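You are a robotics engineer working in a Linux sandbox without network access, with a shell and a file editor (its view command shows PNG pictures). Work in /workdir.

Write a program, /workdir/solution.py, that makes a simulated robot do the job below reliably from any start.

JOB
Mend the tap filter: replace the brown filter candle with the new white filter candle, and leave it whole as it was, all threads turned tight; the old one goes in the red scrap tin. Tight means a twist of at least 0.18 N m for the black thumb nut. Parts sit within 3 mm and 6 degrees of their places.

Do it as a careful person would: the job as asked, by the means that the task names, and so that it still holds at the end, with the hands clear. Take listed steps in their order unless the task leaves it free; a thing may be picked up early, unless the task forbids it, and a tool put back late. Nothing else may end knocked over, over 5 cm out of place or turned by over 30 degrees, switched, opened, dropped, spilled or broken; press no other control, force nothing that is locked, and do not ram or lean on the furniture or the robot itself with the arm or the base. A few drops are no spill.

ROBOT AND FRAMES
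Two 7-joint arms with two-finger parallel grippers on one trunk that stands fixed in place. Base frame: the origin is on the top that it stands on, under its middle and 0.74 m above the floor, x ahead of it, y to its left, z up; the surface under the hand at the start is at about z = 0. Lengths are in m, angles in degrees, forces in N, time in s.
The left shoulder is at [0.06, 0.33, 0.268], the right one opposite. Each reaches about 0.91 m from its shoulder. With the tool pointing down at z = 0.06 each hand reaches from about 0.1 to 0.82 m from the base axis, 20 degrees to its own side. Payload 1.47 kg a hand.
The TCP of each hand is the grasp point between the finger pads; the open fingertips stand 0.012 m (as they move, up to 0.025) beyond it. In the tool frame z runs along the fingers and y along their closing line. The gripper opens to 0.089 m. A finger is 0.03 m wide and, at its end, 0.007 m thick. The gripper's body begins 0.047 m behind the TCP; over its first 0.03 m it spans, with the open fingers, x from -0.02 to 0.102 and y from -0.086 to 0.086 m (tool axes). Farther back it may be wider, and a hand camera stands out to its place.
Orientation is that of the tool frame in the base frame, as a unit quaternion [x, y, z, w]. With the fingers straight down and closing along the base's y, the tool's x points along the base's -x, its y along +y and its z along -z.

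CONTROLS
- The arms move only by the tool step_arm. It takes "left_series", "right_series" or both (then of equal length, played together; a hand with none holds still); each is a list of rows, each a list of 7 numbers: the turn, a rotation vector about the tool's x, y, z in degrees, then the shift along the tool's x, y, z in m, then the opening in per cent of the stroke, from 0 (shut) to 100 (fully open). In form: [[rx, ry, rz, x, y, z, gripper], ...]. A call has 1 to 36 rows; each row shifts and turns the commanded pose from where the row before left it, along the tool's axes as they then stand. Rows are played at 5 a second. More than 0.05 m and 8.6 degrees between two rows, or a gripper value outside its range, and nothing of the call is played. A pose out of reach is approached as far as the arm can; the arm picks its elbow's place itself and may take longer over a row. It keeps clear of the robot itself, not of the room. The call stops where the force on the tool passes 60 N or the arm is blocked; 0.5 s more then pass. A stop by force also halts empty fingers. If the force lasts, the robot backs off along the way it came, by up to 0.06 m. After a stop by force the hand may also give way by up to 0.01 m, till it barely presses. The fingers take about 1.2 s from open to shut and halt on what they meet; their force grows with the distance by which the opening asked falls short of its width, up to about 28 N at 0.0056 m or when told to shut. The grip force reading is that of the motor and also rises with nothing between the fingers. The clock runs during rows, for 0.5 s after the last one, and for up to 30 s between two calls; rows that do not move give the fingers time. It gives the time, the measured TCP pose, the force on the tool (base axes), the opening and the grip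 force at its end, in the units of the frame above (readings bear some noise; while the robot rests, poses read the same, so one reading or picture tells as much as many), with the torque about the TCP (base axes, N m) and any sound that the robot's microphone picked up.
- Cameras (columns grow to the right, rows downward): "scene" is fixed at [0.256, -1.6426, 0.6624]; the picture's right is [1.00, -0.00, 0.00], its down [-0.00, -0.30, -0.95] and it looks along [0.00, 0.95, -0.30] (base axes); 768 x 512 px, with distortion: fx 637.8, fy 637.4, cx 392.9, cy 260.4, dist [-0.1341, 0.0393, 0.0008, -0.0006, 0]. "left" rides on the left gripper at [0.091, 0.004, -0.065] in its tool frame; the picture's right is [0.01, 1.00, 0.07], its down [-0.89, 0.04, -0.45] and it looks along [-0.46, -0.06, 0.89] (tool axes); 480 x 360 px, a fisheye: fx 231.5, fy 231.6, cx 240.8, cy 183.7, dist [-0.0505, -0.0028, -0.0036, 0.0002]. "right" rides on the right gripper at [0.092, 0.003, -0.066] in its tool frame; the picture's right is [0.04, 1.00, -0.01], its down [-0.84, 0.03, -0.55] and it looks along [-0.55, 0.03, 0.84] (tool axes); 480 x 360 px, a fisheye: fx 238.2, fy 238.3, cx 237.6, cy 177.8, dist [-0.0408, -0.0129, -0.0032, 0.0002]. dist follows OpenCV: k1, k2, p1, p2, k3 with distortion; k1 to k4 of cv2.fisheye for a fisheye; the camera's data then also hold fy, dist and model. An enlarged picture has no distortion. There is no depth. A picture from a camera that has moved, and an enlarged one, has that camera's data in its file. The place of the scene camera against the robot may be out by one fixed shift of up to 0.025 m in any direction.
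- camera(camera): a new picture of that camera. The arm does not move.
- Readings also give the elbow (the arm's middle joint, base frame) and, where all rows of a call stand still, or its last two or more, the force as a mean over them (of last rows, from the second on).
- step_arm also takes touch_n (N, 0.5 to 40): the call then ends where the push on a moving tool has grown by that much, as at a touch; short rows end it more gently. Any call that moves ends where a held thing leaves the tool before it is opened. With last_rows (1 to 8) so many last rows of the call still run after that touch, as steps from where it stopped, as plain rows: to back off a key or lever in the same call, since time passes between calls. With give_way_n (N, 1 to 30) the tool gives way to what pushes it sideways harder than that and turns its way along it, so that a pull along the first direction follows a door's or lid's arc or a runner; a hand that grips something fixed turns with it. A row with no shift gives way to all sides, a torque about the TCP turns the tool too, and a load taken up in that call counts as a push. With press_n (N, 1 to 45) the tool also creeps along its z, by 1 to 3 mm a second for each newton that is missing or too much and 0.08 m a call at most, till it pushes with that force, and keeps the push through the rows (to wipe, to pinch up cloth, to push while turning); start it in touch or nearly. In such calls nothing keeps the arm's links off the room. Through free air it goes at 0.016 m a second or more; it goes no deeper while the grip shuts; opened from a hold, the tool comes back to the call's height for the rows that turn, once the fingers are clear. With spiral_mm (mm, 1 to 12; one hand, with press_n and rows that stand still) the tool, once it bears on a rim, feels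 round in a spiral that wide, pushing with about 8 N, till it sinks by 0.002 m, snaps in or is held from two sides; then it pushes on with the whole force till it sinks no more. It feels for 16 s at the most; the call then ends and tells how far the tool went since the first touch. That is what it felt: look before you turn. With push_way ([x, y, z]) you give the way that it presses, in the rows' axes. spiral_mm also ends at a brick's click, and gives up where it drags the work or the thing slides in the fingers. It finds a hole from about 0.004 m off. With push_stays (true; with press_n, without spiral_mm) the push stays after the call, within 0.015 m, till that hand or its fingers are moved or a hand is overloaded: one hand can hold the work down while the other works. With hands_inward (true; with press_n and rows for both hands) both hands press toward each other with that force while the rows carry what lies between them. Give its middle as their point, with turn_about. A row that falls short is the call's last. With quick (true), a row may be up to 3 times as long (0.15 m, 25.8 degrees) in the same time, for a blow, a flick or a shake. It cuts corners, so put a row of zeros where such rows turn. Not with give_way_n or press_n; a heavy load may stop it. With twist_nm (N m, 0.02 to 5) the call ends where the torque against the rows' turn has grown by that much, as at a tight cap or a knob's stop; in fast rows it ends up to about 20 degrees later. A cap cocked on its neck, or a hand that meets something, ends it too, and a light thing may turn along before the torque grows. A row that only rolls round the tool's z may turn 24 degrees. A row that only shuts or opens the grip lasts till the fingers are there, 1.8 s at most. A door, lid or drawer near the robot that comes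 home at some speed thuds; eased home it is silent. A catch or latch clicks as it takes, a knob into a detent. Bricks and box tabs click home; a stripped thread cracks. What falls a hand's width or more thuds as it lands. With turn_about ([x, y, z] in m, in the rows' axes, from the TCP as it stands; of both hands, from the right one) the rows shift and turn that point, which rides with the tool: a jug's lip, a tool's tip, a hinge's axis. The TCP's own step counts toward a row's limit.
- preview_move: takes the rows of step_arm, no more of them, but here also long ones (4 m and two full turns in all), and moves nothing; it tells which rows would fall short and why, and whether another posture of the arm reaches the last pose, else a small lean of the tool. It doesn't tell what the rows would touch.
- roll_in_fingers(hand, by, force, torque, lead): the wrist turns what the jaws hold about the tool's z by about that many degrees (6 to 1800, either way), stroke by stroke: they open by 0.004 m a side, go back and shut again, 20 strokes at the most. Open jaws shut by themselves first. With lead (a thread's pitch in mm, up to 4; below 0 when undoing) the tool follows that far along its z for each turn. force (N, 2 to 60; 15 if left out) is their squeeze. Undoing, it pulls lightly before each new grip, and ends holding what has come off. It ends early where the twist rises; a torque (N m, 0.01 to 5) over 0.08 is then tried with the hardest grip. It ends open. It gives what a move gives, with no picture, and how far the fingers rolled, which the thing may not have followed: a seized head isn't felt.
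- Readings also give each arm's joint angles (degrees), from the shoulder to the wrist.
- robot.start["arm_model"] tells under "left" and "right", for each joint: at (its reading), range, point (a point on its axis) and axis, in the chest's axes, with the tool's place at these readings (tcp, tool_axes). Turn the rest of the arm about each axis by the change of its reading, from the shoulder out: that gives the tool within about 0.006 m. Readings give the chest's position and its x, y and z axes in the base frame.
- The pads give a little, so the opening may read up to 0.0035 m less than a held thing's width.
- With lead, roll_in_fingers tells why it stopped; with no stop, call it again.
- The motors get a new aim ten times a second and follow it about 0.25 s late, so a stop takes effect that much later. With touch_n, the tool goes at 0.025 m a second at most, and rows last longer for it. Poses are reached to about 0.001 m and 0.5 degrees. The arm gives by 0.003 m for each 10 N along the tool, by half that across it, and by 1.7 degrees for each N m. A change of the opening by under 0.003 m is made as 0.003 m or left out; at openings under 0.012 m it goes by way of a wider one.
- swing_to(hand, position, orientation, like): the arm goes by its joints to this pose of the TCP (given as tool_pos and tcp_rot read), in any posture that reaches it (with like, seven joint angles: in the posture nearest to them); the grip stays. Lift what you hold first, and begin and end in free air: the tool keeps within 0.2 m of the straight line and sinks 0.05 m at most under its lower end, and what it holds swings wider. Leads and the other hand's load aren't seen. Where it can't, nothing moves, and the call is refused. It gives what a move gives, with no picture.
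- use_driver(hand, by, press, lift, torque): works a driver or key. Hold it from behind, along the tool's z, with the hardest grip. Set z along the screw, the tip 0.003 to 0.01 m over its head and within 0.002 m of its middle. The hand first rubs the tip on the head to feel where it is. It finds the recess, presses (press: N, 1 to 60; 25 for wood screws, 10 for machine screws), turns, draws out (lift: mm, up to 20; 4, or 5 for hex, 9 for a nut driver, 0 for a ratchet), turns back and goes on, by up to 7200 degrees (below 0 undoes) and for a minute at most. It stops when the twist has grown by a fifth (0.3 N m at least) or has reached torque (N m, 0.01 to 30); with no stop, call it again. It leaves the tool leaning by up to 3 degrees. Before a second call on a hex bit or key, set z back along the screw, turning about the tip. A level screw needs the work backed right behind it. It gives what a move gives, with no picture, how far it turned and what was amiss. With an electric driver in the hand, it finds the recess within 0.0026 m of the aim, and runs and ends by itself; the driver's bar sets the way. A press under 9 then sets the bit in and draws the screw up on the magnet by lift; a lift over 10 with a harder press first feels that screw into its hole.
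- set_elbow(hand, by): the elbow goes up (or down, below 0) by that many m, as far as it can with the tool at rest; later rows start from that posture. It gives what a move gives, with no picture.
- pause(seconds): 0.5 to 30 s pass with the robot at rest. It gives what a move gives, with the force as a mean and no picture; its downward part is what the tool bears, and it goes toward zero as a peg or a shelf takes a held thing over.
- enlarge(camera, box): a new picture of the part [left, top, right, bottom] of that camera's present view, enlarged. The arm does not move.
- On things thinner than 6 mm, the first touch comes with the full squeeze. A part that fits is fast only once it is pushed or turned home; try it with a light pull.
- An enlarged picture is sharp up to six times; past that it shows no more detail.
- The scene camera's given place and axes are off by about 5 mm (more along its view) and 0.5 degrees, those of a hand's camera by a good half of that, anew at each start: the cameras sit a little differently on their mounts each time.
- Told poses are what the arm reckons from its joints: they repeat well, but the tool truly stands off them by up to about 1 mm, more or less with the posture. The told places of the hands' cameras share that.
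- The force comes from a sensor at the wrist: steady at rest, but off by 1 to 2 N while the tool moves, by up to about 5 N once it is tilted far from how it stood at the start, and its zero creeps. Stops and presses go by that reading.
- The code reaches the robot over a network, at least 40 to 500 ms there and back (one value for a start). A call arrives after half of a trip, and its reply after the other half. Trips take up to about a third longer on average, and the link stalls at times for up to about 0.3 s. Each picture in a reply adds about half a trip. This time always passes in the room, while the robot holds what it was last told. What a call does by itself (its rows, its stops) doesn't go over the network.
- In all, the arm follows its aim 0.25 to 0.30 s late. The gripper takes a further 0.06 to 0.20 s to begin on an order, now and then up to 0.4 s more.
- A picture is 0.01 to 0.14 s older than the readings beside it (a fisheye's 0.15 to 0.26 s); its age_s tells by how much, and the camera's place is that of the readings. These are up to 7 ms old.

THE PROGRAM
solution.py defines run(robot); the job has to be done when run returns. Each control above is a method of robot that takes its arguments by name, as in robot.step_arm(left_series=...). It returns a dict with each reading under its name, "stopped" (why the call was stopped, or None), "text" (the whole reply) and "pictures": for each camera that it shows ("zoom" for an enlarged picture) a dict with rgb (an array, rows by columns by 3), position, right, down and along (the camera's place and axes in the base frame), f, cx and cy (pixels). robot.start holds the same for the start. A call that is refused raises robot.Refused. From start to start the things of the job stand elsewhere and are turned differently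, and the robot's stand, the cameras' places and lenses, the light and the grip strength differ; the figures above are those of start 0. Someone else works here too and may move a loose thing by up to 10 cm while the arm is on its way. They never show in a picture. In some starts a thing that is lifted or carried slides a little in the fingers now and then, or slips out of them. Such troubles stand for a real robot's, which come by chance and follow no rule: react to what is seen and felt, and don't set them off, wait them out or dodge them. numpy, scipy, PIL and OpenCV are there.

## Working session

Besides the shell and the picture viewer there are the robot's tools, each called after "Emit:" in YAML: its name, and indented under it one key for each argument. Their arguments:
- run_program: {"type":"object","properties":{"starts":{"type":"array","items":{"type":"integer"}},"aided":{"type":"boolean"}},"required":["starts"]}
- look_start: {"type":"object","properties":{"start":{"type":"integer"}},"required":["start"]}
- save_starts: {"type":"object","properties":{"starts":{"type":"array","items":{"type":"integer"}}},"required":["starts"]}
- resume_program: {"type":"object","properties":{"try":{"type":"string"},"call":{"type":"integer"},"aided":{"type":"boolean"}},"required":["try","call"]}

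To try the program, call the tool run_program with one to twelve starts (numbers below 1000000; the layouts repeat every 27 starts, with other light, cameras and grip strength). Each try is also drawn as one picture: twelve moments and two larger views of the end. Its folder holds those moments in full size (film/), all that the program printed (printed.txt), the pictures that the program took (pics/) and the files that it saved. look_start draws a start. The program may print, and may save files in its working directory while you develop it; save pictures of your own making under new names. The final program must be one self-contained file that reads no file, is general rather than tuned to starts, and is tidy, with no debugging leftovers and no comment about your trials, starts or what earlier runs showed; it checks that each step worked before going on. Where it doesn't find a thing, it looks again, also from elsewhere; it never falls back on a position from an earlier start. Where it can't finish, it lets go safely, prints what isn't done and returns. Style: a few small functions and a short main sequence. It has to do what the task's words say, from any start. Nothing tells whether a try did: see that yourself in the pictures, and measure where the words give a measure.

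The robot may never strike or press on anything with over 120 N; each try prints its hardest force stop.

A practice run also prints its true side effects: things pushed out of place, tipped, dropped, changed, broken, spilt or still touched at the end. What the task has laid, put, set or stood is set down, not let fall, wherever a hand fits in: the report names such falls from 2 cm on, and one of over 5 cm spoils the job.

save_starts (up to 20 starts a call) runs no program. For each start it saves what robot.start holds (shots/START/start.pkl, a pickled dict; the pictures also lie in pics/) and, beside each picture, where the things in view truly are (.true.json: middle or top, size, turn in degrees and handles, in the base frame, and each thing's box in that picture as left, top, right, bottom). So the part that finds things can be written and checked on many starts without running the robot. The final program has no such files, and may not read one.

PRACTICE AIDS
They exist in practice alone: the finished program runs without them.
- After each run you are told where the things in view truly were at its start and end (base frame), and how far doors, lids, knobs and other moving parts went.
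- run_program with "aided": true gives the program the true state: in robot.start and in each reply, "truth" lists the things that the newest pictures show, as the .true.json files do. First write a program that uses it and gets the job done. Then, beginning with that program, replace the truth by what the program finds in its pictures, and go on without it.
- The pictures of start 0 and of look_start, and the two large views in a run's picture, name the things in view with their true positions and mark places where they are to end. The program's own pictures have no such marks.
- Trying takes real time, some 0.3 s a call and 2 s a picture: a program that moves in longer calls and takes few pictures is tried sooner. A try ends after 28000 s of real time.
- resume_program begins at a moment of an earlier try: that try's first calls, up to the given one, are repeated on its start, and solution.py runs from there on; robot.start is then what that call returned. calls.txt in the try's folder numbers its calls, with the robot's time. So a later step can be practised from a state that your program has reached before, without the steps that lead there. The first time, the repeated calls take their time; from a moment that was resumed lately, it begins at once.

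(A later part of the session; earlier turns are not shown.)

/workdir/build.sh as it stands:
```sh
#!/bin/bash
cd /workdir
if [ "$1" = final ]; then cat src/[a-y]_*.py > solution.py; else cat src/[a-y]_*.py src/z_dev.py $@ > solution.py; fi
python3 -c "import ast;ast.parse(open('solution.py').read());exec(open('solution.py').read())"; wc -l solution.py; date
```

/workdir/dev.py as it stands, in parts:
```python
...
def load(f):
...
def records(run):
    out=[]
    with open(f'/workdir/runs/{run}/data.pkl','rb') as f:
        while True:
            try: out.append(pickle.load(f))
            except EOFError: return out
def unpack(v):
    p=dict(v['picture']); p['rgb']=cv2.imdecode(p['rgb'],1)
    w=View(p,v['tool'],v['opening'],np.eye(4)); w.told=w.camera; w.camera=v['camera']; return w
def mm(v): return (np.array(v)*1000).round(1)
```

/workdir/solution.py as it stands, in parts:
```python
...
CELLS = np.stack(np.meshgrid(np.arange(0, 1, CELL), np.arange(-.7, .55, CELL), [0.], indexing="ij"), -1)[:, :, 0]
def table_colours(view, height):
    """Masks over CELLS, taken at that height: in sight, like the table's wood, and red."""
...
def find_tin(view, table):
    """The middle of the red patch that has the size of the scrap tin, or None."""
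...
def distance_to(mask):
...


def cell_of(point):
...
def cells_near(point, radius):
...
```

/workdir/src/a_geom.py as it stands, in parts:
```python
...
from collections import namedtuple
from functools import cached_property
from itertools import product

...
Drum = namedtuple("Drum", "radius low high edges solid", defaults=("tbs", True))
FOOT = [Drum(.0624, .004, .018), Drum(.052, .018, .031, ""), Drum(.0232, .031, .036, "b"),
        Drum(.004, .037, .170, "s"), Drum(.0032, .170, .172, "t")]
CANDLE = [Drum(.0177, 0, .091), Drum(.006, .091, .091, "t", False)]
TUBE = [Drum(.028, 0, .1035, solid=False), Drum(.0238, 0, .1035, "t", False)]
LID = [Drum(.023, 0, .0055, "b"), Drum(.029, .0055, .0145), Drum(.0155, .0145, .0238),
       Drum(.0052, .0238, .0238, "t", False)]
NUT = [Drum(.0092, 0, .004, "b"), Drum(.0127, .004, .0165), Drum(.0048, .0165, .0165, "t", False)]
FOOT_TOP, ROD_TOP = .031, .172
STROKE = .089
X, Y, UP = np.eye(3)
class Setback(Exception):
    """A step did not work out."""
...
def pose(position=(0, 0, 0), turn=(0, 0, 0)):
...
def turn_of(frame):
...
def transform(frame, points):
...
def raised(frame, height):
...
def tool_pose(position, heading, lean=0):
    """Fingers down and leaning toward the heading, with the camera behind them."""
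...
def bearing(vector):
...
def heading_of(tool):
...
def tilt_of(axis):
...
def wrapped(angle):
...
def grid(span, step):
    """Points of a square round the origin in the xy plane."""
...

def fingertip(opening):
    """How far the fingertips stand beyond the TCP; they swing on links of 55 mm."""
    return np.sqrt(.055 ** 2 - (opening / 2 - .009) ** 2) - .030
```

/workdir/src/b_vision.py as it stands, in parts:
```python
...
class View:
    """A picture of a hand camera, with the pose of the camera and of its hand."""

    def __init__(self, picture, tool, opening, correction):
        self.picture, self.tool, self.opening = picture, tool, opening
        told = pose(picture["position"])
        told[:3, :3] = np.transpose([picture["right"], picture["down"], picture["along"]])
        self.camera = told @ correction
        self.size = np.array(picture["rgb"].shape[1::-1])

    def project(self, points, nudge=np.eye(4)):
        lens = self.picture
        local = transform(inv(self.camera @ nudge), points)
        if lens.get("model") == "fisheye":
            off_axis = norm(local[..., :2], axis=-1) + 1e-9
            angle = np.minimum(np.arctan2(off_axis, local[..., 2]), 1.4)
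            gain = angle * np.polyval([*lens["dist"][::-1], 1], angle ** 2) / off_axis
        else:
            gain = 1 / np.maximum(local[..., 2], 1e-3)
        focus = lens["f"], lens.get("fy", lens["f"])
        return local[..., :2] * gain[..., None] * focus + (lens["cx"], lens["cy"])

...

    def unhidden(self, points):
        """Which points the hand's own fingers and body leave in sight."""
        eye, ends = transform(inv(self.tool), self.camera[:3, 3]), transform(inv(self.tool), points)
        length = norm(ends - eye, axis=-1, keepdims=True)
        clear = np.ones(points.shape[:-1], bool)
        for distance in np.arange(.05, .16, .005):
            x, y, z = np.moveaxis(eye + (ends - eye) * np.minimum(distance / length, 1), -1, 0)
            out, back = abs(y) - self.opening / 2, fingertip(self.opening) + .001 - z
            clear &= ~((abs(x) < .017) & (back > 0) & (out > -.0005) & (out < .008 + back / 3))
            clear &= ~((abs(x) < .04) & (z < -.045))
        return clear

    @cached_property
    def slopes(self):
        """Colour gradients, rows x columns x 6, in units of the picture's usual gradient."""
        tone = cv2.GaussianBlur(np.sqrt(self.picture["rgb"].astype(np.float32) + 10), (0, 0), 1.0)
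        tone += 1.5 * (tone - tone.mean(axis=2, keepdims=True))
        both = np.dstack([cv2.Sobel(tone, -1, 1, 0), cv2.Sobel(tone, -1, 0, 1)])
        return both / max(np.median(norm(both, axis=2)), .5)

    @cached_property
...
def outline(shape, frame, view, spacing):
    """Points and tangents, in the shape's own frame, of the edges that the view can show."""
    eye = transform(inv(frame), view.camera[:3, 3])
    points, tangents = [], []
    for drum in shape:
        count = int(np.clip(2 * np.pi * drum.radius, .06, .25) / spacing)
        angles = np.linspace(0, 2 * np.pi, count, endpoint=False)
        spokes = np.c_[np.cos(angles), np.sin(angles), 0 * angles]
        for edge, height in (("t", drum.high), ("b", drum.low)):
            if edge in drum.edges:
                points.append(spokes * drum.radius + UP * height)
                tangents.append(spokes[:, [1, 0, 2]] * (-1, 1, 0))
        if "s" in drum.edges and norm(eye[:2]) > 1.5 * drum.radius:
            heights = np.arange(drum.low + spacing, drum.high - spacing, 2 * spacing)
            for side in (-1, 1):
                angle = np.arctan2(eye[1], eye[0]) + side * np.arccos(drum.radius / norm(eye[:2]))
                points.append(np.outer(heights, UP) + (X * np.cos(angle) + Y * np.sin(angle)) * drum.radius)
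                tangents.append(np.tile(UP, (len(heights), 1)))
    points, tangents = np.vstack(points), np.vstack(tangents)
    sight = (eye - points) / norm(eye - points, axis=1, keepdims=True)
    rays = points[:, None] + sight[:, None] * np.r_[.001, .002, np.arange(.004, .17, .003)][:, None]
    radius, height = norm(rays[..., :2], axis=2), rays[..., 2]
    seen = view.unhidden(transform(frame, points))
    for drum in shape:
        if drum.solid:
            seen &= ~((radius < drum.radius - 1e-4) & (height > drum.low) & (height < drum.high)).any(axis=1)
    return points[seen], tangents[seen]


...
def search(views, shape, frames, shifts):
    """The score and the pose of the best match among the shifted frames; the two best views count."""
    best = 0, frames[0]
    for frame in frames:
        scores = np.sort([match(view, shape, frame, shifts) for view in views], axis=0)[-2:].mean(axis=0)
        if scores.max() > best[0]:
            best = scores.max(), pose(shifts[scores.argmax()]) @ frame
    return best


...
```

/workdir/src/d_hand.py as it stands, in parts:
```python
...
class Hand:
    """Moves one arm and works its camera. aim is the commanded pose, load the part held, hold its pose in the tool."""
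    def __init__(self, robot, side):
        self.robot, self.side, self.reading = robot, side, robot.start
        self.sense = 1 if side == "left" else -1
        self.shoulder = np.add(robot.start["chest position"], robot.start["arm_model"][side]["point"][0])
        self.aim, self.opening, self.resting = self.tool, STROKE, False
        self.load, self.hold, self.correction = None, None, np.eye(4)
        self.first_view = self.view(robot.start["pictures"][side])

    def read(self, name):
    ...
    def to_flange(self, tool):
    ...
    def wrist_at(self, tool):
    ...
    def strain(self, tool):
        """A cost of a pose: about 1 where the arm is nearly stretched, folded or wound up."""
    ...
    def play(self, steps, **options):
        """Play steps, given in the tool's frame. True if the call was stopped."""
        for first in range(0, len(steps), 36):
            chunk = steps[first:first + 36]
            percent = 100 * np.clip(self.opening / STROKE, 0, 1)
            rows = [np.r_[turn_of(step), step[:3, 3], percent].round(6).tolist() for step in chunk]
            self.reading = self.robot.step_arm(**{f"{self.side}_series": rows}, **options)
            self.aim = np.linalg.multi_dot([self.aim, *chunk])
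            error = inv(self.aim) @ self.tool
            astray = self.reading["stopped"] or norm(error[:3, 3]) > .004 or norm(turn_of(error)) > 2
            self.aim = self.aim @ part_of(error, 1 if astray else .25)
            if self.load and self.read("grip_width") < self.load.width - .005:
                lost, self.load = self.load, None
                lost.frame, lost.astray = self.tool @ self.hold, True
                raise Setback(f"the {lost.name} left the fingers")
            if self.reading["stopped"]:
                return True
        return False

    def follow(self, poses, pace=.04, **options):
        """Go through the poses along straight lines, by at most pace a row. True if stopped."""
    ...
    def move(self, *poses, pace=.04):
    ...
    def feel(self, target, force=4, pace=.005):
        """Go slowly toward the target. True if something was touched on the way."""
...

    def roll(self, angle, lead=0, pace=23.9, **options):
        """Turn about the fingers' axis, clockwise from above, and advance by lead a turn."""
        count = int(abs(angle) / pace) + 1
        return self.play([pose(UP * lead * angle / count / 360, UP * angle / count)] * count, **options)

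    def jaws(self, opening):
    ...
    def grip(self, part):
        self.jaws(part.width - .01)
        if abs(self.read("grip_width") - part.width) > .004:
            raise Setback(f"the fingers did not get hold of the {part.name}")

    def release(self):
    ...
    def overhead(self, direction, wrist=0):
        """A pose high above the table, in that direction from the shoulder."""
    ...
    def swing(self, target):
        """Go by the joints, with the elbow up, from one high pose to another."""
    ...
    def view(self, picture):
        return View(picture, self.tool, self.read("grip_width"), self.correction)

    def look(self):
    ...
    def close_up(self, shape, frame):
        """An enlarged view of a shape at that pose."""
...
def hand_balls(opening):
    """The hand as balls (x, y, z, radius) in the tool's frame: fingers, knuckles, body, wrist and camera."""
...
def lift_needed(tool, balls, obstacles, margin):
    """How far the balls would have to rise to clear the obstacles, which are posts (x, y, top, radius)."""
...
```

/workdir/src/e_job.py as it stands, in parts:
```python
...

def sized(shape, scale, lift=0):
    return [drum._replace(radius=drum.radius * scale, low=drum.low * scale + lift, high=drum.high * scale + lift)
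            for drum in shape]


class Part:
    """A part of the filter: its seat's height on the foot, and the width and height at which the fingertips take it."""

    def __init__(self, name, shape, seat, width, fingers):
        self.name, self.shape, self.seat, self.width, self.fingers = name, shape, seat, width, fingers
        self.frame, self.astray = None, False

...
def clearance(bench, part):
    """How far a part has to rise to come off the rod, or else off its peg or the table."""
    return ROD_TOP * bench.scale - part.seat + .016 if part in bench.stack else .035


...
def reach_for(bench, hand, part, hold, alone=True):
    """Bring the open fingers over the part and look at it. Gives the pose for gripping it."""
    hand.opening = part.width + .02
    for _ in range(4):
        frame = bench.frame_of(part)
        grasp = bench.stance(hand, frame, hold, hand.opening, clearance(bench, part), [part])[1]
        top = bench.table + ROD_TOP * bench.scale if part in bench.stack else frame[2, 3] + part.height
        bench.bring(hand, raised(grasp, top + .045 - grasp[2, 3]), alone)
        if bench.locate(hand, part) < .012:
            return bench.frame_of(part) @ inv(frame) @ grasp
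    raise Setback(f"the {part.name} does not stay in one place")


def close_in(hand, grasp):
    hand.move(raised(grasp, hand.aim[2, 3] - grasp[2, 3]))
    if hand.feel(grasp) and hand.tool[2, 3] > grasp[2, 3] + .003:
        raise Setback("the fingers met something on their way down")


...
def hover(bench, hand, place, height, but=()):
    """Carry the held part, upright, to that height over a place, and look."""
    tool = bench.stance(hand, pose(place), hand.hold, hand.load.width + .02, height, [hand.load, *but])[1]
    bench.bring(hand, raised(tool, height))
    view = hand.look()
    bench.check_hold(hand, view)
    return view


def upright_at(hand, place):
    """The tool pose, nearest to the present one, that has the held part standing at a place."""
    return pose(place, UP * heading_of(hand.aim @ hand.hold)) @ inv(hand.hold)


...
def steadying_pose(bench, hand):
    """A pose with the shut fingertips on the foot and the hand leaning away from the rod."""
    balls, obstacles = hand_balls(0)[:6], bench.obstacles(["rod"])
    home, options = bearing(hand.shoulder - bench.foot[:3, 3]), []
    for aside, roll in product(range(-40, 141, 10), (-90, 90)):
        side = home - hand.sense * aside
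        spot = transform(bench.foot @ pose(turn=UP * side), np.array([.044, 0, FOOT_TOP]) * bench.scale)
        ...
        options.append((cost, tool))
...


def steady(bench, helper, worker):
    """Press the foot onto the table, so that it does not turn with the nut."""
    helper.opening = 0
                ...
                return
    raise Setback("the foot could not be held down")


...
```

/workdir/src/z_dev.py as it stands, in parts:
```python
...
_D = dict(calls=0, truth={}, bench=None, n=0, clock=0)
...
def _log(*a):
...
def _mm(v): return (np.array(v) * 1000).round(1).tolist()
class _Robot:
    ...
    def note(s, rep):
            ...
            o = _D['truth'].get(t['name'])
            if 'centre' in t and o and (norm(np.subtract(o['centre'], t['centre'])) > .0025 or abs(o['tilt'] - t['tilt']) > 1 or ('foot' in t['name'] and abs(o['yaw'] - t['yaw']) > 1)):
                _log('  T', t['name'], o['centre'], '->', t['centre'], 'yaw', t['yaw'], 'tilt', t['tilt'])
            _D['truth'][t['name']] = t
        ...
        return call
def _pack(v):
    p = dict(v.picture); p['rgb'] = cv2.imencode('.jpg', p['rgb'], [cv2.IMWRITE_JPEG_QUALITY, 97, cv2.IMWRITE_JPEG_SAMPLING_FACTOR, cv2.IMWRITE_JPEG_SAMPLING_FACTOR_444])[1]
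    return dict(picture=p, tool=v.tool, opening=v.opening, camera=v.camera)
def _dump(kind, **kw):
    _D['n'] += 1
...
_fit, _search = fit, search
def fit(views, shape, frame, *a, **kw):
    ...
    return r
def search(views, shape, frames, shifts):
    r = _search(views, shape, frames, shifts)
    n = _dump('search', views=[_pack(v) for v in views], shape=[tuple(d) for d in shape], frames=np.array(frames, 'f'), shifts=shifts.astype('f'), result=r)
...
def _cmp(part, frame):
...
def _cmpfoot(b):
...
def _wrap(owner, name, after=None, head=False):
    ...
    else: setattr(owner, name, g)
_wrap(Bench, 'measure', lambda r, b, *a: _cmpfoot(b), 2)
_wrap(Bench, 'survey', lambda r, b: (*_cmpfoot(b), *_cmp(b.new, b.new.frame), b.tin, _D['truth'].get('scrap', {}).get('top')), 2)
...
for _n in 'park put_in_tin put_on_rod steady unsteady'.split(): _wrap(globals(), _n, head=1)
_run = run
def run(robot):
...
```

View /workdir/v/a.png

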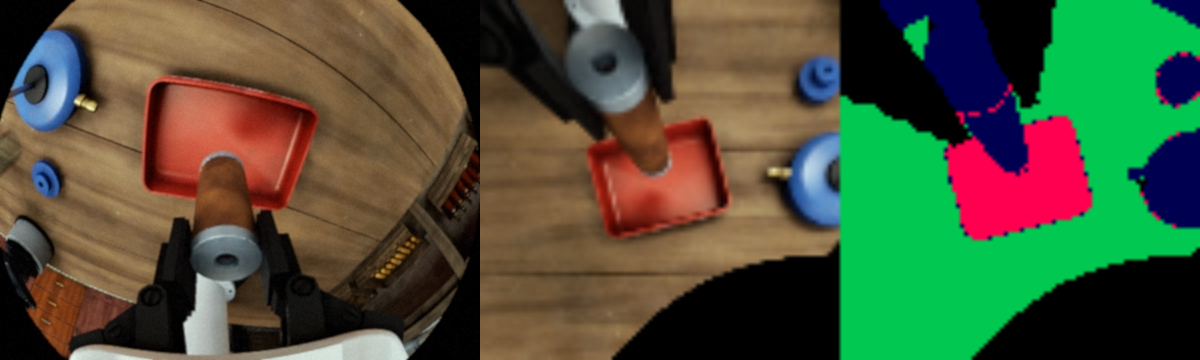

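```bash
cd /workdir && python3 - <<'E'
import re
def sub(f,a,b):
    s=open(f).read(); assert s.count(a)==1,(f,a,s.count(a)); open(f,'w').write(s.replace(a,b))
f='src/b_vision.py'
sub(f,'''    """A picture of a hand camera, with the pose of the camera and of its hand."""

    def __init__(self, picture, tool, opening, correction):
        self.picture, self.tool, self.opening = picture, tool, opening
''','''    """A picture of a hand camera. in_front lists drums (pose, radius, height) that hide parts of it."""

    def __init__(self, picture, tool, opening, correction, in_front=()):
        self.picture, self.tool, self.opening, self.in_front = picture, tool, opening, in_front
''')
s=open(f).read(); i=s.index('    def unhidden'); j=s.index('    @cached_property')
s=s[:i]+'''    def unhidden(self, points):
        """Which points the hand's fingers, its body and what it holds leave in sight."""
        eye = self.camera[:3, 3]
        length = norm(points - eye, axis=-1, keepdims=True)
        rays = eye + (points - eye)[..., None, :] * np.minimum(np.arange(.05, .22, .006) / length, 1)[..., None]
        x, y, z = np.moveaxis(transform(inv(self.tool), rays), -1, 0)
        out, back = abs(y) - self.opening / 2, fingertip(self.opening) + .001 - z
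        hidden = (abs(x) < .017) & (back > 0) & (out > -.0005) & (out < .008 + back / 3)
        hidden |= (abs(x) < .04) & (z < -.045)
        for frame, radius, height in self.in_front:
            hidden |= inside(transform(inv(frame), rays), Drum(radius + .002, -.002, height))
        return ~hidden.any(axis=-1)

'''+s[j:]
s=s.replace('''    radius, height = norm(rays[..., :2], axis=2), rays[..., 2]
''','').replace("seen &= ~((radius < drum.radius - 1e-4) & (height > drum.low) & (height < drum.high)).any(axis=1)","seen &= ~inside(rays, drum).any(axis=1)")
s=s.replace('''def search(views, shape, frames, shifts):
    """The score and the pose of the best match among the shifted frames; the two best views count."""''','''def search(views, shape, frames, shifts, count=2):
    """The score and the pose of the best match among the shifted frames; so many of the best views count."""''').replace("axis=0)[-2:].mean","axis=0)[-count:].mean")
open(f,'w').write(s)
sub('src/a_geom.py','def fingertip(','''def sized(shape, scale, lift=0):
    return [drum._replace(radius=drum.radius * scale, low=drum.low * scale + lift, high=drum.high * scale + lift)
            for drum in shape]


def inside(points, drum):
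    x, y, z = np.moveaxis(points, -1, 0)
    return (np.hypot(x, y) < drum.radius - 1e-4) & (z > drum.low) & (z < drum.high)


def fingertip(''')
f='src/d_hand.py'
sub(f,'''        self.jaws(part.width - .01)
        if abs(self.read("grip_width") - part.width) > .004:
            raise Setback(f"the fingers did not get hold of the {part.name}")
''','''        """Shut the fingers on a part and give way to it if it pushes them sideways."""
        before = self.read("force")
        self.jaws(part.width - .012)
        if abs(self.read("grip_width") - part.width) > .0045:
            raise Setback(f"the fingers did not get hold of the {part.name}")
        push = (self.read("force") - before) * (1, 1, 0)
        if norm(push) > 2:
            self.follow([pose(np.clip(push, -6, 6) * .00025) @ self.aim])
''')
sub(f,'< self.load.width - .005:','< self.load.width - .007:')
sub(f,'''        return View(picture, self.tool, self.read("grip_width"), self.correction)
''','''        in_front = [(self.tool @ self.hold, self.load.radius, self.load.height)] if self.load else []
        return View(picture, self.tool, self.read("grip_width"), self.correction, in_front)
''')
E
cat > src/e_bench.py <<'E'

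# ---------------------------------------------------------------- the bench and what is on it

class Part:
    """A part of the filter: its seat's height on the foot, and the width and height at which the fingertips take it."""

    def __init__(self, name, shape, seat, width, fingers):
        self.name, self.shape, self.seat, self.width, self.fingers = name, shape, seat, width, fingers
        self.frame, self.astray = None, False

    def rescale(self, scale):
        self.shape = sized(self.shape, scale)
        self.seat, self.width, self.fingers = self.seat * scale, self.width * scale, self.fingers * scale

    @property
    def radius(self):
        return max(drum.radius for drum in self.shape)

    @property
    def height(self):
        return max(drum.high for drum in self.shape)

    @property
    def middle(self):
        return transform(self.frame, UP * self.height / 2)

    def hold(self, lean=0):
        """Its pose in the tool when it is taken from above, with the fingers leaning that much."""
        return inv(tool_pose(UP * (self.fingers + .004), 0, lean) @ pose(UP * (.004 - fingertip(self.width))))


SURVEY = [("left", (.48, .05, .42), 15, 0), ("left", (.28, .12, .42), 20, -15),
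          ("right", (.48, -.28, .42), 190, -20), ("right", (.28, -.14, .42), -20, -15)]
SECOND_SURVEY = [("left", (.40, .28, .42), 190, -15), ("left", (.38, -.02, .42), 180, -15),
                 ("right", (.50, -.10, .42), -15, -10), ("right", (.36, -.36, .42), 90, -25)]
BOARD_TOP, TIN_FLOOR = .010, .004


class Bench:
    """Knows where things are and takes the hands among them. stack lists the parts on the rod."""

    def __init__(self, robot):
        self.hands = {side: Hand(robot, side) for side in ("left", "right")}
        self.troubles = Setback, robot.Refused
        self.old = Part("brown candle", CANDLE, .037, .035, .070)
        self.new = Part("white candle", CANDLE, .037, .035, .070)
        self.tube = Part("clear tube", TUBE, .031, .0555, .080)
        self.lid = Part("lid", LID, .129, .031, .016)
        self.nut = Part("thumb nut", NUT, .153, .0255, .0035)
        self.parts = [self.old, self.new, self.tube, self.lid, self.nut]
        self.stack = [self.old, self.tube, self.lid, self.nut]
        self.foot, self.scale = pose(), 1
        self.tin = self.board = self.free = self.tall = None

    @property
    def table(self):
        return self.foot[2, 3]

    @property
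    def rod_top(self):
        return self.table + ROD_TOP * self.scale

    def other(self, hand):
        return next(each for each in self.hands.values() if each is not hand)

    def hand_for(self, place):
        """The hand that can best spin above a place."""
        def cost(hand):
            away = place - hand.shoulder
            return (hand.strain(tool_pose((*place[:2], .22), bearing(away) + 180))
                    + norm(away[:2]) + 100 * max(.25 - norm(away[:2]), 0))
        return min(self.hands.values(), key=cost)

    def frame_of(self, part):
        return raised(self.foot, part.seat) if part in self.stack else part.frame

    def loose(self, *but):
        return [part for part in self.parts if part not in (*self.stack, *but)]

    def scrapped(self, part):
        return (part is self.old and part not in self.stack and norm((part.middle - self.tin)[:2]) < .04
                and not any(hand.load is part for hand in self.hands.values()))

    def filter_shape(self):
        """The foot with the parts on it, less the edges that are faint or whose height is unsure."""
        shape = sized(FOOT, self.scale)
        for part in self.stack:
            plain = part is self.lid or (part is self.stack[-1] and part is not self.nut)
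            shape += [drum._replace(edges=drum.edges * plain) for drum in sized(part.shape, 1, part.seat)]
        return shape

    def obstacles(self, *but):
        """Posts (x, y, top, radius) for all but the given parts: the robot's own, the things', the unknown ground."""
        posts = [(0, 0, .1, .07), (-.01, 0, .35, .03), (*self.foot[:2, 3], .03, .09),
                 (*self.tin[:2], .03, .1), (*self.board[:2], .02, .13)]
        posts += [(*hand.shoulder[:2], .35, .1) for hand in self.hands.values()]
        if not set(but) & {*self.stack, "rod"}:
            posts.append((*self.foot[:2, 3], ROD_TOP * self.scale, .03))
        for part in self.loose(*but):
            ends = transform(part.frame, np.outer([0, .5, 1], UP * part.height))
            posts += [(x, y, max(z - self.table, 2 * part.radius), part.radius) for x, y, z in ends]
        unknown = CELLS[::4, ::4][self.tall[::4, ::4]]
        return np.vstack([posts, np.c_[unknown + UP * .27, np.full(len(unknown), .01)]]) + (0, 0, self.table, 0)

    def travel(self, hand, target):
        """Go to the target round the shoulder, the mast and the other hand, and over all else."""
        balls, start = hand_balls(hand.opening), hand.aim
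        if hand.load:
            sag = hand.load.radius * max(np.hypot(*(tool @ hand.hold)[:2, 2]) for tool in (start, target))
            ends = transform(hand.hold, np.outer([hand.load.radius - sag, hand.load.height], UP))
            balls = np.vstack([balls, np.c_[ends, [hand.load.radius] * 2]])
        turn = (hand.wrist_at(target) - hand.wrist
                + wrapped(bearing(hand.to_flange(target)) - bearing(hand.to_flange(start))))
        turn += wrapped(heading_of(target) - heading_of(start) - turn)
        lean = turn_of(inv(pose(turn=UP * turn) @ start) @ target)
        ends = np.array([start[:3, 3], target[:3, 3]])
        obstacles = np.vstack([self.obstacles(hand.load), (0, 0, self.table, 2)])
        path = []
        for share in np.linspace(0, 1, int(max(norm(ends[1] - ends[0]) / .025, np.hypot(turn, norm(lean)) / 8)) + 2):
            point = ends[0] + (ends[1] - ends[0]) * share
            for centre, berth in ((self.other(hand).aim[:2, 3], .25), (0, .18), (hand.shoulder[:2], .26)):
                usual = np.interp(share, (0, 1), norm(ends[:, :2] - centre, axis=1))
                wanted = min(berth, usual + .2 * norm(ends[1] - ends[0]) * np.sin(np.pi * share))
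                point[:2] = centre + (point[:2] - centre) * max(1, wanted / norm(point[:2] - centre))
            path.append(pose(point, UP * turn * share) @ pose(turn=turn_of(start)) @ pose(turn=lean * share))
        lifts = ndimage.maximum_filter1d([lift_needed(tool, balls, obstacles, .015) for tool in path], 3)
        hand.move(*map(raised, path, lifts), target, pace=.03 if hand.load else .048)

    def gate(self, hand, tool):
        """The high pose by which the hand comes to a place on the bench or leaves it."""
        for direction in np.linspace(bearing(hand.to_flange(tool)), 60 * hand.sense, 12):
            gate = hand.overhead(direction, np.clip(hand.wrist_at(tool), -140, 140))
            if norm((gate - self.other(hand).aim)[:2, 3]) > .33 and norm(gate[:2, 3]) > .2:
                break
        return gate

    def rest(self, hand):
        if not hand.resting:
            if hand.aim[2, 3] < .35:
                self.travel(hand, self.gate(hand, hand.aim))
            hand.swing(hand.overhead(60 * hand.sense))
            hand.resting = True

    def bring(self, hand, target, alone=True):
        if alone:
            self.rest(self.other(hand))
        if hand.resting:
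            hand.swing(self.gate(hand, target))
        self.travel(hand, target)

    def stance(self, hand, part, frame, hold, lift, *but):
        """The cost and the tool pose of the best way to have a part at that pose, turned anyhow about its axis."""
        balls, obstacles = hand_balls(part.width + .02), self.obstacles(part, *but)
        tools = [frame @ pose(turn=UP * spin) @ inv(hold) for spin in range(0, 360, 15)]
        return cheapest((hand.strain(tool) + hand.strain(raised(tool, lift)) + crowding(tool, balls, obstacles)
                         + 100 * (abs(tool[2, 1]) > .2 or tool[2, 2] > -.5)
                         + abs(hand.wrist_at(tool) - hand.wrist) / 2000, tool) for tool in tools)

    def look_round(self, hand, place):
        """Take the hand's camera round a place and yield a view from each side."""
        hand.opening = hand.opening if hand.load else STROKE
        for wrist, lean, height in ((120, 0, .27), (40, -25, .21), (-40, 10, .215), (-120, 0, .215)):
            balls, obstacles, options = hand_balls(hand.opening), self.obstacles("rod", hand.load), []
            for shift, share in product(grid(.16, .04), (1, .5, 0)):
                tool = tool_pose(shift + (*place[:2], self.table + height),
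                                 bearing(place - hand.shoulder) + 180 + wrist, lean * share)
                options.append((hand.strain(tool) + crowding(tool, balls, obstacles) + 20 * norm(shift) - share / 2, tool))
            self.bring(hand, cheapest(options)[1])
            yield hand.look()

E
cat >> src/d_hand.py <<'E'

def crowding(tool, balls, obstacles):
    """A cost of a pose for coming near the obstacles."""
    return sum(cost for margin, cost in ((0, 20), (.012, 2), (.03, .2)) if lift_needed(tool, balls, obstacles, margin))


def cheapest(options):
    return min(options, key=lambda option: option[0])

E
cat > src/f_find.py <<'E'

# ---------------------------------------------------------------- finding and measuring

def survey(bench):
    """Look over the table from above for the filter, the white candle, the tin and free room."""
    for hand in sorted(bench.hands.values(), key=lambda hand: -hand.sense * hand.aim[1, 3]):
        hand.move(raised(hand.aim, max(.38 - hand.aim[2, 3], 0)))
        bench.rest(hand)
    views = []
    for outlooks in (SURVEY, SECOND_SURVEY):
        for side, *place in outlooks:
            hand = bench.hands[side]
            bench.rest(bench.other(hand))
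            hand.swing(tool_pose(*place))
            views.append(hand.look())
        if read_survey(bench, views):
            return
    raise Setback("the filter, the white candle and the tin were not all found")


def read_survey(bench, views):
    bench.free = np.any([ndimage.binary_opening(ndimage.binary_closing(table_colours(view, 0)[1]), iterations=2)
                         for view in views], axis=0)
    places = [place for place in CELLS[16:160:12, 8::12].reshape(-1, 3) if bench.free[cells_near(place, .09)].any()]
    score, bench.foot = search(views, bench.filter_shape(), [pose(place) for place in places], grid(.03, .003))
    tins = [tin for tin in (find_tin(view, 0) for view in views) if tin is not None]
    if score < .55 or not tins:
        return False
    bench.tin = min(tins, key=lambda tin: norm(tin - bench.foot[:3, 3]))
    known = bench.free | cells_near(bench.tin, .1) | cells_near(bench.foot[:3, 3], .09)
    bench.tall = distance_to(distance_to(known) > .075) < .075
    room = distance_to(bench.tall | cells_near(bench.foot[:3, 3], .04)) > .035
    frames = [pose(place + UP * .006) for place in places if room[cell_of(place)]]
    score, bench.new.frame = search(views, CANDLE, frames, grid(.03, .003))
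    bench.board = bench.new.middle
    return score > .55


def touch_table(bench):
    """Feel how high the table is, at a free spot near the filter."""
    hand = bench.other(bench.hand_for(bench.foot[:3, 3]))
    place = parking_place(bench, hand)
    low = raised(bench.stance(hand, bench.nut, pose(place), bench.nut.hold(), .05)[1], -bench.nut.fingers)
    hand.opening = 0
    bench.bring(hand, raised(low, .06))
    if not is_bare(bench, hand.look(), place) or abs(lower(hand, raised(low, -.005))) > .011:
        bench.free &= ~cells_near(place, .04)
        raise Setback("the table was not felt where it should be")
    bench.foot[2, 3] = hand.tool[2, 3] - fingertip(0)
    bench.new.frame[2, 3] = bench.table + BOARD_TOP


def measure(bench, hand):
    """Look at the filter from several sides: for its place and size, and for how the camera sits on the hand."""
    views = []
    for view in bench.look_round(hand, bench.foot[:3, 3]):
        spot_filter(bench, hand, view)
        views.append(hand.close_up(bench.filter_shape(), bench.foot))
    for reach in (.006, .002):
        found = fit(views, bench.filter_shape(), bench.foot, (.005, .005, .0003), scale=.03, camera=(.003, .3), reach=reach)
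        if found.support < .45:
            raise Setback("the filter could not be measured")
        bench.foot, bench.scale = found.frame, bench.scale * found.scale
        for part in bench.parts:
            part.rescale(found.scale)
    hand.correction = hand.correction @ found.correction


def spot_filter(bench, hand, view):
    """Find the filter roughly in a whole picture; if it is gone, look round for it."""
    shape = bench.filter_shape()
    score, frame = search([view], shape, [bench.foot], grid(.012, .001))
    if score < .5:
        views = list(bench.look_round(hand, bench.foot[:3, 3]))
        score, frame = search(views, shape, [pose(shift) @ bench.foot for shift in grid(.12, .04)], grid(.02, .002))
        if score > .5:
            bench.foot = frame
        raise Setback("the filter is not where it was")
    bench.foot = frame


def locate_filter(bench, hand, view):
    spot_filter(bench, hand, view)
    shape = bench.filter_shape()
    found = fit([hand.close_up(shape, bench.foot)], shape, bench.foot, (.003, .003, 0))
    if found.support < .35:
        raise Setback("the filter does not look as it should")
    bench.foot = found.frame


def locate(bench, hand, part):
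    """Measure the exact place of a part that is about where it was."""
    view = hand.look()
    if part in bench.stack:
        return locate_filter(bench, hand, view)
    frames = part.frame, search([view], part.shape, [part.frame], grid(.012, .001))[1]
    view = hand.close_up(part.shape, part.frame)
    found = max((fit([view], part.shape, frame, np.where(abs(frame[2, :3]) > .7, .0005, .003)) for frame in frames),
                key=lambda found: found.support)
    if found.support < .4:
        part.astray = True
        raise Setback(f"the {part.name} is not where it was")
    part.frame = found.frame


def resting_poses(bench, part, place):
    """The poses in which a part may have come to rest at a place: standing or, if it is long, lying."""
    off_axis = norm((place - bench.foot[:3, 3])[:2])
    grounds = [0, BOARD_TOP] * bool(off_axis > .05) + [FOOT_TOP] * bool(.015 < off_axis < .07)
    ways = [pose(UP * part.height / 2)]
    if part.height > 2 * part.radius:
        ways += [pose(UP * part.radius, UP * heading) @ pose(turn=Y * 90) for heading in range(0, 180, 10)]
    return [pose((*place[:2], bench.table + ground)) @ way @ pose(-UP * part.height / 2) for ground in grounds for way in ways]


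def seek(bench, part):
    """Look round for a part that has fallen or been moved. It may have dropped onto the rod."""
    place = part.middle
    views = list(bench.look_round(bench.hand_for(place), place))
    others = [other.middle for other in bench.loose(part)]
    for span in (.04, .12, .2):
        spots = [spot for spot in place + grid(span, .04)
                 if not bench.tall[cell_of(spot)] and all(norm((spot - other)[:2]) > .035 for other in others)]
        frames = [frame for spot in spots for frame in resting_poses(bench, part, spot)]
        seated = raised(bench.foot, part.seat)
        score, frame = search(views, part.shape, [seated, *frames], grid(.02, .002), 3)
        found = fit(views, part.shape, frame, (.004, .004, .004), tilt=(3, 3), reach=.004)
        if score > .5:
            break
    else:
        raise Setback(f"the {part.name} was not found")
    part.frame, part.astray = found.frame, False
    if norm((found.frame - seated)[:2, 3]) < .008:
        bench.stack.append(part)
    elif tilt_of(found.frame[:3, 2]) < 5:
        part.frame = pose(found.frame[:3, 3])
    elif tilt_of(found.frame[:3, 2]) > 45:
        ends = found.frame, found.frame @ pose(UP * part.height, Y * 180)
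        part.frame = cheapest((bench.stance(hand, part, end, part.hold(45), .05)[0] + 10 * norm((end[:3, 3] - place)[:2]), end)
                              for end in ends for hand in bench.hands.values())[1]


def check_hold(hand, view):
    """Measure how the part sits in the fingers, where it can slide and swivel."""
    part, held = hand.load, hand.tool @ hand.hold
    frames = [hand.tool @ pose(UP * .012, Y * angle) @ pose(UP * -.012) @ hand.hold for angle in range(-15, 16, 3)]
    shifts = grid(.01, .001)[:, [0, 2, 1]] @ hand.tool[:3, :3].T
    moved = search([view.unmasked()], part.shape, frames, shifts)[1]
    view = hand.close_up(part.shape, moved).unmasked()
    sight = (moved - view.camera)[:3, 3]
    fits = [fit([view], part.shape, frame, (.002, .0003, .002), tilt=(.3, 2), reach=.0015)
            for frame in (held, moved, pose(sight * .02) @ moved, pose(sight * -.02) @ moved)]
    found = max(fits, key=lambda found: found.support + .03 * (found is fits[0]))
    if found.support > .3:
        hand.hold = inv(hand.tool) @ found.frame


def parking_place(bench, hand):
    """A free spot near the filter that the hand reaches with ease."""
    taken = ~bench.free | cells_near(bench.foot[:3, 3], .09) | cells_near(bench.tin, .09) | cells_near(bench.board, .12)
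    for part in bench.loose(hand.load):
        taken |= cells_near(part.middle, .045)
    cost = (norm(CELLS - bench.foot[:3, 3], axis=2) + 20 * np.maximum(.05 - distance_to(taken), 0)
            + 2 * np.maximum(.1 - distance_to(bench.tall | cells_near(np.zeros(2), .08)), 0)
            + 10 * np.maximum(abs(norm(CELLS[..., :2] - hand.shoulder[:2], axis=2) - .45) - .17, 0))
    return CELLS[np.unravel_index(cost.argmin(), cost.shape)] + UP * bench.table


def is_bare(bench, view, place):
    seen, wood, *_ = table_colours(view, bench.table)
    spot = cells_near(place, .04) & seen
    return wood[spot].sum() >= .6 * spot.sum()

E
cat > src/g_job.py <<'E'

# ---------------------------------------------------------------- handling

def reach_for(bench, hand, part, hold):
    """Bring the open fingers over the part and look at it. Gives the pose for gripping it."""
    hand.opening, frame = part.width + .02, bench.frame_of(part)
    grasp = bench.stance(hand, part, frame, hold, clearance(bench, part))[1]
    top = bench.rod_top if part in bench.stack else frame[2, 3] + part.height
    bench.bring(hand, raised(grasp, top + .045 - grasp[2, 3]))
    locate(bench, hand, part)
    return bench.frame_of(part) @ inv(frame) @ grasp


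def close_in(hand, grasp):
    hand.move(raised(grasp, hand.aim[2, 3] - grasp[2, 3]))
    if hand.feel(grasp) and hand.tool[2, 3] > grasp[2, 3] + .007:
        raise Setback("the fingers met something on their way down")


def clearance(bench, part):
    """How far a part has to rise to come off the rod, or else off its peg or the table."""
    return bench.rod_top - bench.table - part.seat + .016 if part in bench.stack else .035


def take(bench, part, goal, leans=(0,)):
    """Pick up a part with the hand and the hold that suit both its place and its goal. Gives the hand."""
    options, lift = [], clearance(bench, part)
    rise = bench.rod_top + .03 - goal[2] if norm((goal - bench.foot[:3, 3])[:2]) < .01 else .04
    for hand, lean in product(bench.hands.values(), leans):
        if hand.load is part:
            return hand
        hold = part.hold(lean)
        cost = (bench.stance(hand, part, bench.frame_of(part), hold, lift)[0]
                + bench.stance(hand, part, pose(goal), hold, rise, "rod")[0])
        options.append((cost + abs(lean) / 60 + .2 * hand.resting, hand, hold))
    _, hand, hold = cheapest(options)
    close_in(hand, reach_for(bench, hand, part, hold))
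    hand.grip(part)
    hand.load, hand.hold, start = part, hold, hand.aim
    if part in bench.stack:
        part.frame = bench.frame_of(part)
        bench.stack.remove(part)
    hand.move(raised(start, .003), raised(start, lift), pace=.012)
    return hand


def hover(bench, hand, place, height, *but):
    """Carry the held part, upright, to that height over a place, and look."""
    bench.bring(hand, raised(bench.stance(hand, hand.load, pose(place), hand.hold, height, *but)[1], height))
    view = hand.look()
    check_hold(hand, view)
    return view


def upright_at(hand, place):
    """The tool pose, nearest to the present one, that has the held part standing at a place."""
    return pose(place, UP * heading_of(hand.aim @ hand.hold)) @ inv(hand.hold)


def lower(hand, target, force=4):
    """Go straight down to about the target, till the hand bears. Gives how far above the target that was."""
    hand.move(raised(target, hand.aim[2, 3] - target[2, 3]))
    if hand.aim[2, 3] < target[2, 3] + .012 or not hand.feel(raised(target, .009), force):
        hand.feel(raised(target, -.014), force, pace=.002)
    return hand.tool[2, 3] - target[2, 3]


def set_down(hand, place):
    """Stand the held part at a place and let go. False if something is in the way."""
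    part = hand.load
    if lower(hand, upright_at(hand, place)) > .006:
        hand.move(raised(hand.aim, .03))
        return False
    hand.release()
    part.frame = pose(place)
    hand.move(raised(hand.aim, .04))
    return True


def park(bench, hand):
    place = parking_place(bench, hand)
    if not (is_bare(bench, hover(bench, hand, place, .035), place) and set_down(hand, place)):
        bench.free &= ~cells_near(place, .02)
        raise Setback(f"the spot for the {hand.load.name} was not free")


def seat(hand, target, slack):
    """Lower the held part to the target, feeling round where it catches on a rim. True if it gets there."""
    for _ in range(2):
        hand.feel(target, pace=.002)
        if hand.tool[2, 3] < target[2, 3] + slack:
            return True
        hand.play([np.eye(4)] * 2, press_n=8, spiral_mm=3)
    return hand.tool[2, 3] < target[2, 3] + slack


def put_on_rod(bench, hand):
    """Thread the held part onto the rod and lower it to its seat."""
    part = hand.load
    depth = bench.rod_top - bench.table - part.seat
    locate_filter(bench, hand, hover(bench, hand, raised(bench.foot, part.seat)[:3, 3], depth + .03, "rod"))
    target = upright_at(hand, raised(bench.foot, part.seat)[:3, 3])
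    hand.move(raised(target, depth + .012), pace=.012)
    if not (seat(hand, raised(target, depth - .008), .003)
            and (lower(hand, target, 5) < .003 or seat(hand, raised(target, -.003), .006))):
        hand.move(raised(hand.aim, target[2, 3] + depth + .02 - hand.aim[2, 3]), pace=.012)
        raise Setback(f"the {part.name} did not go down to its seat")
    hand.release()
    bench.stack.append(part)
    hand.move(raised(hand.aim, bench.rod_top + .045 - hand.aim[2, 3]))


# ---------------------------------------------------------------- the thumb nut

PITCH, THREAD, TIGHT = .00125, .008, .3


def steadying_pose(bench, hand):
    """A pose with the shut fingertips on the foot and the hand leaning away from the rod."""
    balls, obstacles = hand_balls(0)[:6], bench.obstacles("rod")
    home, options = bearing(hand.shoulder - bench.foot[:3, 3]), []
    for aside, roll in product(range(-40, 141, 10), (-90, 90)):
        side = home - hand.sense * aside
        spot = transform(bench.foot @ pose(turn=UP * side), np.array([.044, 0, FOOT_TOP]) * bench.scale)
        tool = tool_pose(spot + UP * .004, side + 180, 40) @ pose(-UP * fingertip(0), UP * roll)
        options.append((hand.strain(tool) + hand.strain(raised(tool, .04)) + crowding(tool, balls, obstacles)
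                        + abs(aside - 20) / 200, tool))
    return cheapest(options)[1]


def steady(bench, helper, worker):
    """Press the foot onto the table, so that it does not turn with the nut."""
    helper.opening, target = 0, inv(bench.foot) @ steadying_pose(bench, helper)
    bench.bring(helper, raised(bench.foot @ target, .01) @ pose(UP * -.04), alone=False)
    locate_filter(bench, worker, worker.look())
    helper.move(raised(bench.foot @ target, .011))
    if abs(lower(helper, bench.foot @ target)) > .008:
        raise Setback("the foot could not be held down")
    helper.play([np.eye(4)] * 6, press_n=20, push_stays=True, push_way=(-helper.tool[2, :3]).tolist())


def take_nut(bench):
    """Set one hand's open fingers round the nut, just over the lid, with the other hand holding the foot."""
    worker = bench.hand_for(bench.foot[:3, 3])
    grasp = reach_for(bench, worker, bench.nut, bench.nut.hold())
    steady(bench, bench.other(worker), worker)
    on_lid = raised(bench.foot, bench.lid.seat + bench.lid.height)
    close_in(worker, on_lid @ pose(turn=UP * heading_of(grasp)) @ inv(bench.nut.hold()))
    return worker, worker.aim[2, 3]


def regrip(hand, nut, level, wrist):
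    hand.jaws(nut.width + .008)
    hand.roll(hand.wrist - wrist, hand.aim[2, 3] - level)
    hand.grip(nut)


def unscrew(bench):
    """Turn the nut off its thread, till it follows a light pull."""
    worker, level = take_nut(bench)
    for stroke in range(1, 17):
        regrip(worker, bench.nut, level, -145)
        worker.roll(-300, -PITCH * 300 / 360)
        before = worker.aim
        if stroke * PITCH * 300 / 360 > THREAD and not worker.feel(raised(before, .007), 6, .0012):
            worker.feel(raised(before, -.001), pace=.002)
            bench.nut.seat += THREAD
            return let_go(bench)
    raise Setback("the nut did not come off its thread")


def tighten(bench):
    """Run the nut down its thread, then turn it slowly till it has twice withstood the twist."""
    worker, level = take_nut(bench)
    for stroke in range(1, 17):
        regrip(worker, bench.nut, level, 145)
        if worker.roll(300, PITCH * 300 / 360, 23.9 if stroke < 6 else 10, twist_nm=.12):
            for _ in range(2):
                regrip(worker, bench.nut, level, 70)
                if not worker.roll(70, 0, 2, twist_nm=TIGHT):
                    break
            else:
                bench.nut.seat -= THREAD
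                return let_go(bench)
    raise Setback("the nut did not get tight")


# ---------------------------------------------------------------- the job

def let_go(bench):
    """Open an empty hand and raise it; a hand that held the foot down goes to rest."""
    busy = [hand for hand in bench.hands.values() if not hand.resting and not hand.load and hand.aim[2, 3] < .35]
    for hand in busy:
        if hand.opening:
            hand.jaws(min(hand.opening + .03, STROKE))
    for hand in sorted(busy, key=lambda hand: hand.opening):
        if hand.opening:
            hand.follow([raised(hand.aim, max(bench.rod_top + .045 - hand.aim[2, 3], 0))])
        else:
            hand.follow([raised(hand.aim, .015), raised(hand.aim, .03) @ pose(UP * -.04)])
            bench.rest(hand)


def gather(bench):
    """Find the parts that have gone astray and stand up those that have fallen over."""
    for part in bench.loose():
        if part.astray:
            seek(bench, part)
        if tilt_of(bench.frame_of(part)[:3, 2]) > 45 and not bench.scrapped(part):
            park(bench, take(bench, part, parking_place(bench, bench.hand_for(part.middle)), [45]))


def take_off(bench, part):
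    if part in bench.stack or norm((part.middle - bench.foot[:3, 3])[:2]) < .1 or any(h.load for h in bench.hands.values()):
        park(bench, take(bench, part, parking_place(bench, bench.hand_for(bench.foot[:3, 3]))))


def scrap(bench, part):
    if bench.scrapped(part):
        return
    floor = UP * (bench.table + TIN_FLOOR)
    hand = take(bench, part, bench.tin + floor, (0, -20, -35, -45))
    views = chain([hover(bench, hand, bench.tin + floor, .04)], bench.look_round(hand, bench.tin))
    tin = next((tin for tin in (find_tin(view, bench.table) for view in views) if tin is not None), None)
    if tin is None:
        raise Setback("the tin is not in sight")
    bench.tin = tin
    if norm((hand.tool @ hand.hold)[:3, 3] - tin - floor) > .05:
        hover(bench, hand, tin + floor, .04)
    if not set_down(hand, tin + floor):
        raise Setback("the brown candle did not get down to the tin's floor")
    locate(bench, hand, part)


def put_back(bench, part):
    put_on_rod(bench, take(bench, part, raised(bench.foot, part.seat)[:3, 3]))


def persist(bench, step, *things):
    """Do a step, starting it anew after a setback. True if it got done."""
    for attempt in range(7):
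        try:
            if attempt:
                let_go(bench)
            if bench.board is not None:
                gather(bench)
            step(bench, *things)
            return True
        except bench.troubles as trouble:
            print(f"Setback: {trouble}.")
    return False


def finish(bench):
    """Set down what is still held and take the hands away."""
    for hand in sorted(bench.hands.values(), key=lambda hand: not hand.load):
        if hand.load:
            park(bench, hand)
        bench.rest(hand)


def run(robot):
    bench = Bench(robot)
    steps = [(survey,), (touch_table,), *((measure, hand) for hand in bench.hands.values()), (unscrew,),
             *((take_off, part) for part in (bench.nut, bench.lid, bench.tube)), (scrap, bench.old),
             *((put_back, part) for part in (bench.new, bench.tube, bench.lid, bench.nut)), (tighten,)]
    while steps and persist(bench, *steps[0]):
        del steps[0]
    persist(bench, finish)
    for step, *things in steps:
        print("Not done:", step.__name__.replace("_", " "), *(thing.name for thing in things))
E
rm src/e_job.py
python3 - <<'E'
def sub(f,a,b):
    s=open(f).read(); assert s.count(a)==1,(f,a,s.count(a)); open(f,'w').write(s.replace(a,b))
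sub('src/a_geom.py','import product','import chain, product')
sub('src/a_geom.py','from functools','from copy import copy\nfrom functools')
sub('src/b_vision.py','    def project(','''    def unmasked(self):
        view = copy(self)
        view.in_front = ()
        return view

    def project(''')
f='src/d_hand.py'
sub(f,'''    def roll(self, angle, lead=0, pace=23.9, **options):
        """Turn about the fingers' axis, clockwise from above, and advance by lead a turn."""''','''    def roll(self, angle, advance, pace=23.9, **options):
        """Turn about the fingers' axis, clockwise from above, and advance along it. True if stopped."""''')
sub(f,'UP * lead * angle / count / 360','UP * advance / count')
sub(f,'''        self.sense = 1 if side == "left" else -1''','''        self.name, self.sense = f"{side} hand", 1 if side == "left" else -1''')
f='src/z_dev.py'
s=open(f).read()
s=s.replace("abs(o['tilt'] - t['tilt'])","abs(o.get('tilt', 0) - t.get('tilt', 0))").replace("'yaw', t['yaw'], 'tilt', t['tilt'])","'yaw', t.get('yaw'), 'tilt', t.get('tilt'))")
s=s.replace("""def search(views, shape, frames, shifts):
    r = _search(views, shape, frames, shifts)""","""def search(views, shape, frames, shifts, *a):
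    r = _search(views, shape, frames, shifts, *a)""")
s=s.replace("""def _pack(v):
""","""def _pack(v):
    if hasattr(v, '_id'): return dict(ref=v._id, in_front=v.in_front)
    v._id = _D['ids'] = _D.get('ids', 0) + 1
""").replace("opening=v.opening, camera=v.camera)","opening=v.opening, camera=v.camera, in_front=v.in_front, id=v._id)")
i=s.index("_wrap(Bench, 'measure'"); j=s.index("_run = run")
s=s[:i]+"""_G = globals()
_wrap(_G, 'measure', lambda r, b, *a: _cmpfoot(b), 2)
_wrap(_G, 'touch_table', lambda r, b, *a: _cmpfoot(b), 2)
_wrap(_G, 'survey', lambda r, b: (*_cmpfoot(b), *_cmp(b.new, b.new.frame), b.tin.round(3), _D['truth'].get('scrap', {}).get('top')), 2)
_wrap(_G, 'locate_filter', lambda r, b, *a: _cmpfoot(b)[:2])
_wrap(_G, 'locate', lambda r, b, h, p: () if p in b.stack else _cmp(p, p.frame))
_wrap(_G, 'seek', lambda r, b, p: ('stack' * (p in b.stack), *_cmp(p, b.frame_of(p))), 1)
_wrap(_G, 'check_hold', lambda r, h, *a: (h.load.name, 'hold', _mm((h.hold - h.load.hold())[:3, 3]), 'axis', np.degrees(h.hold[:2, 2]).round(1), *_cmp(h.load, h.tool @ h.hold)))
_wrap(_G, 'lower', lambda r, *a: ['%.1f' % (r * 1000)])
_wrap(_G, 'find_tin', lambda r, *a: [r if r is None else r.round(3)])
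_wrap(_G, 'take', lambda r, *a: [r.side, 'lean %.0f' % (180 - tilt_of(r.hold[:3, 2]))])
for _n in 'unscrew tighten take_off scrap put_back finish'.split(): _wrap(_G, _n, head=2)
for _n in 'park put_on_rod steady let_go'.split(): _wrap(_G, _n, head=1)
_print = print
def print(*a, **kw):
    if 'file' not in kw: _log('!!', *a, 'c%d' % _D['calls'])
    _print(*a, **kw)
_persist = persist
def persist(bench, step, *things):
    state = {k: v for k, v in vars(bench).items() if k in ('foot', 'scale', 'tin', 'board', 'free', 'tall')}
    state.update(parts=[dict(vars(p), shape=[tuple(d) for d in p.shape]) for p in bench.parts], stack=[bench.parts.index(p) for p in bench.stack],
                 hands={k: {a: getattr(h, a) for a in ('aim', 'opening', 'resting', 'correction')} for k, h in bench.hands.items()})
    _dump('state', state=state, step=step.__name__)
    return _persist(bench, step, *things)
"""+s[j:]
open(f,'w').write(s)
s=open('dev.py').read()
s=s.replace("""            except EOFError: return out
""","""            except EOFError: break
    ids={}
    for r in out:
        for i,v in enumerate(r.get('views',[])):
            if 'id' in v: ids[v['id']]=v
            if 'ref' in v: r['views'][i]=dict(ids[v['ref']],in_front=v['in_front'])
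    return out
""").replace("v['opening'],np.eye(4))","v['opening'],np.eye(4),v.get('in_front',()))")
open('dev.py','w').write(s)
E
cat > src/zz_tmp.py <<'E'
_take_off, _put_on_rod, _tighten = take_off, put_on_rod, tighten
def take_off(bench, part):
    _take_off(bench, part)
    if part is bench.tube:
        _dump('round', views=[_pack(v) for v in bench.look_round(bench.hand_for(part.middle), part.middle + (.03, .03, 0))])
def _after(bench, hand):
    hand.look()
    _dump('seated', views=[_pack(hand.close_up(bench.filter_shape(), bench.foot))], foot=bench.foot, scale=bench.scale, stack=len(bench.stack))
def put_on_rod(bench, hand):
    _put_on_rod(bench, hand); _after(bench, hand)
def tighten(bench):
    _tighten(bench); _after(bench, bench.hand_for(bench.foot[:3, 3]))
E
./build.sh src/zz_tmp.py; python3 -m pyflakes solution.py 2>&1 | head
```

```text
1216 solution.py
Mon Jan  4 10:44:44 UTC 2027
python3.13: No module named pyflakes
```

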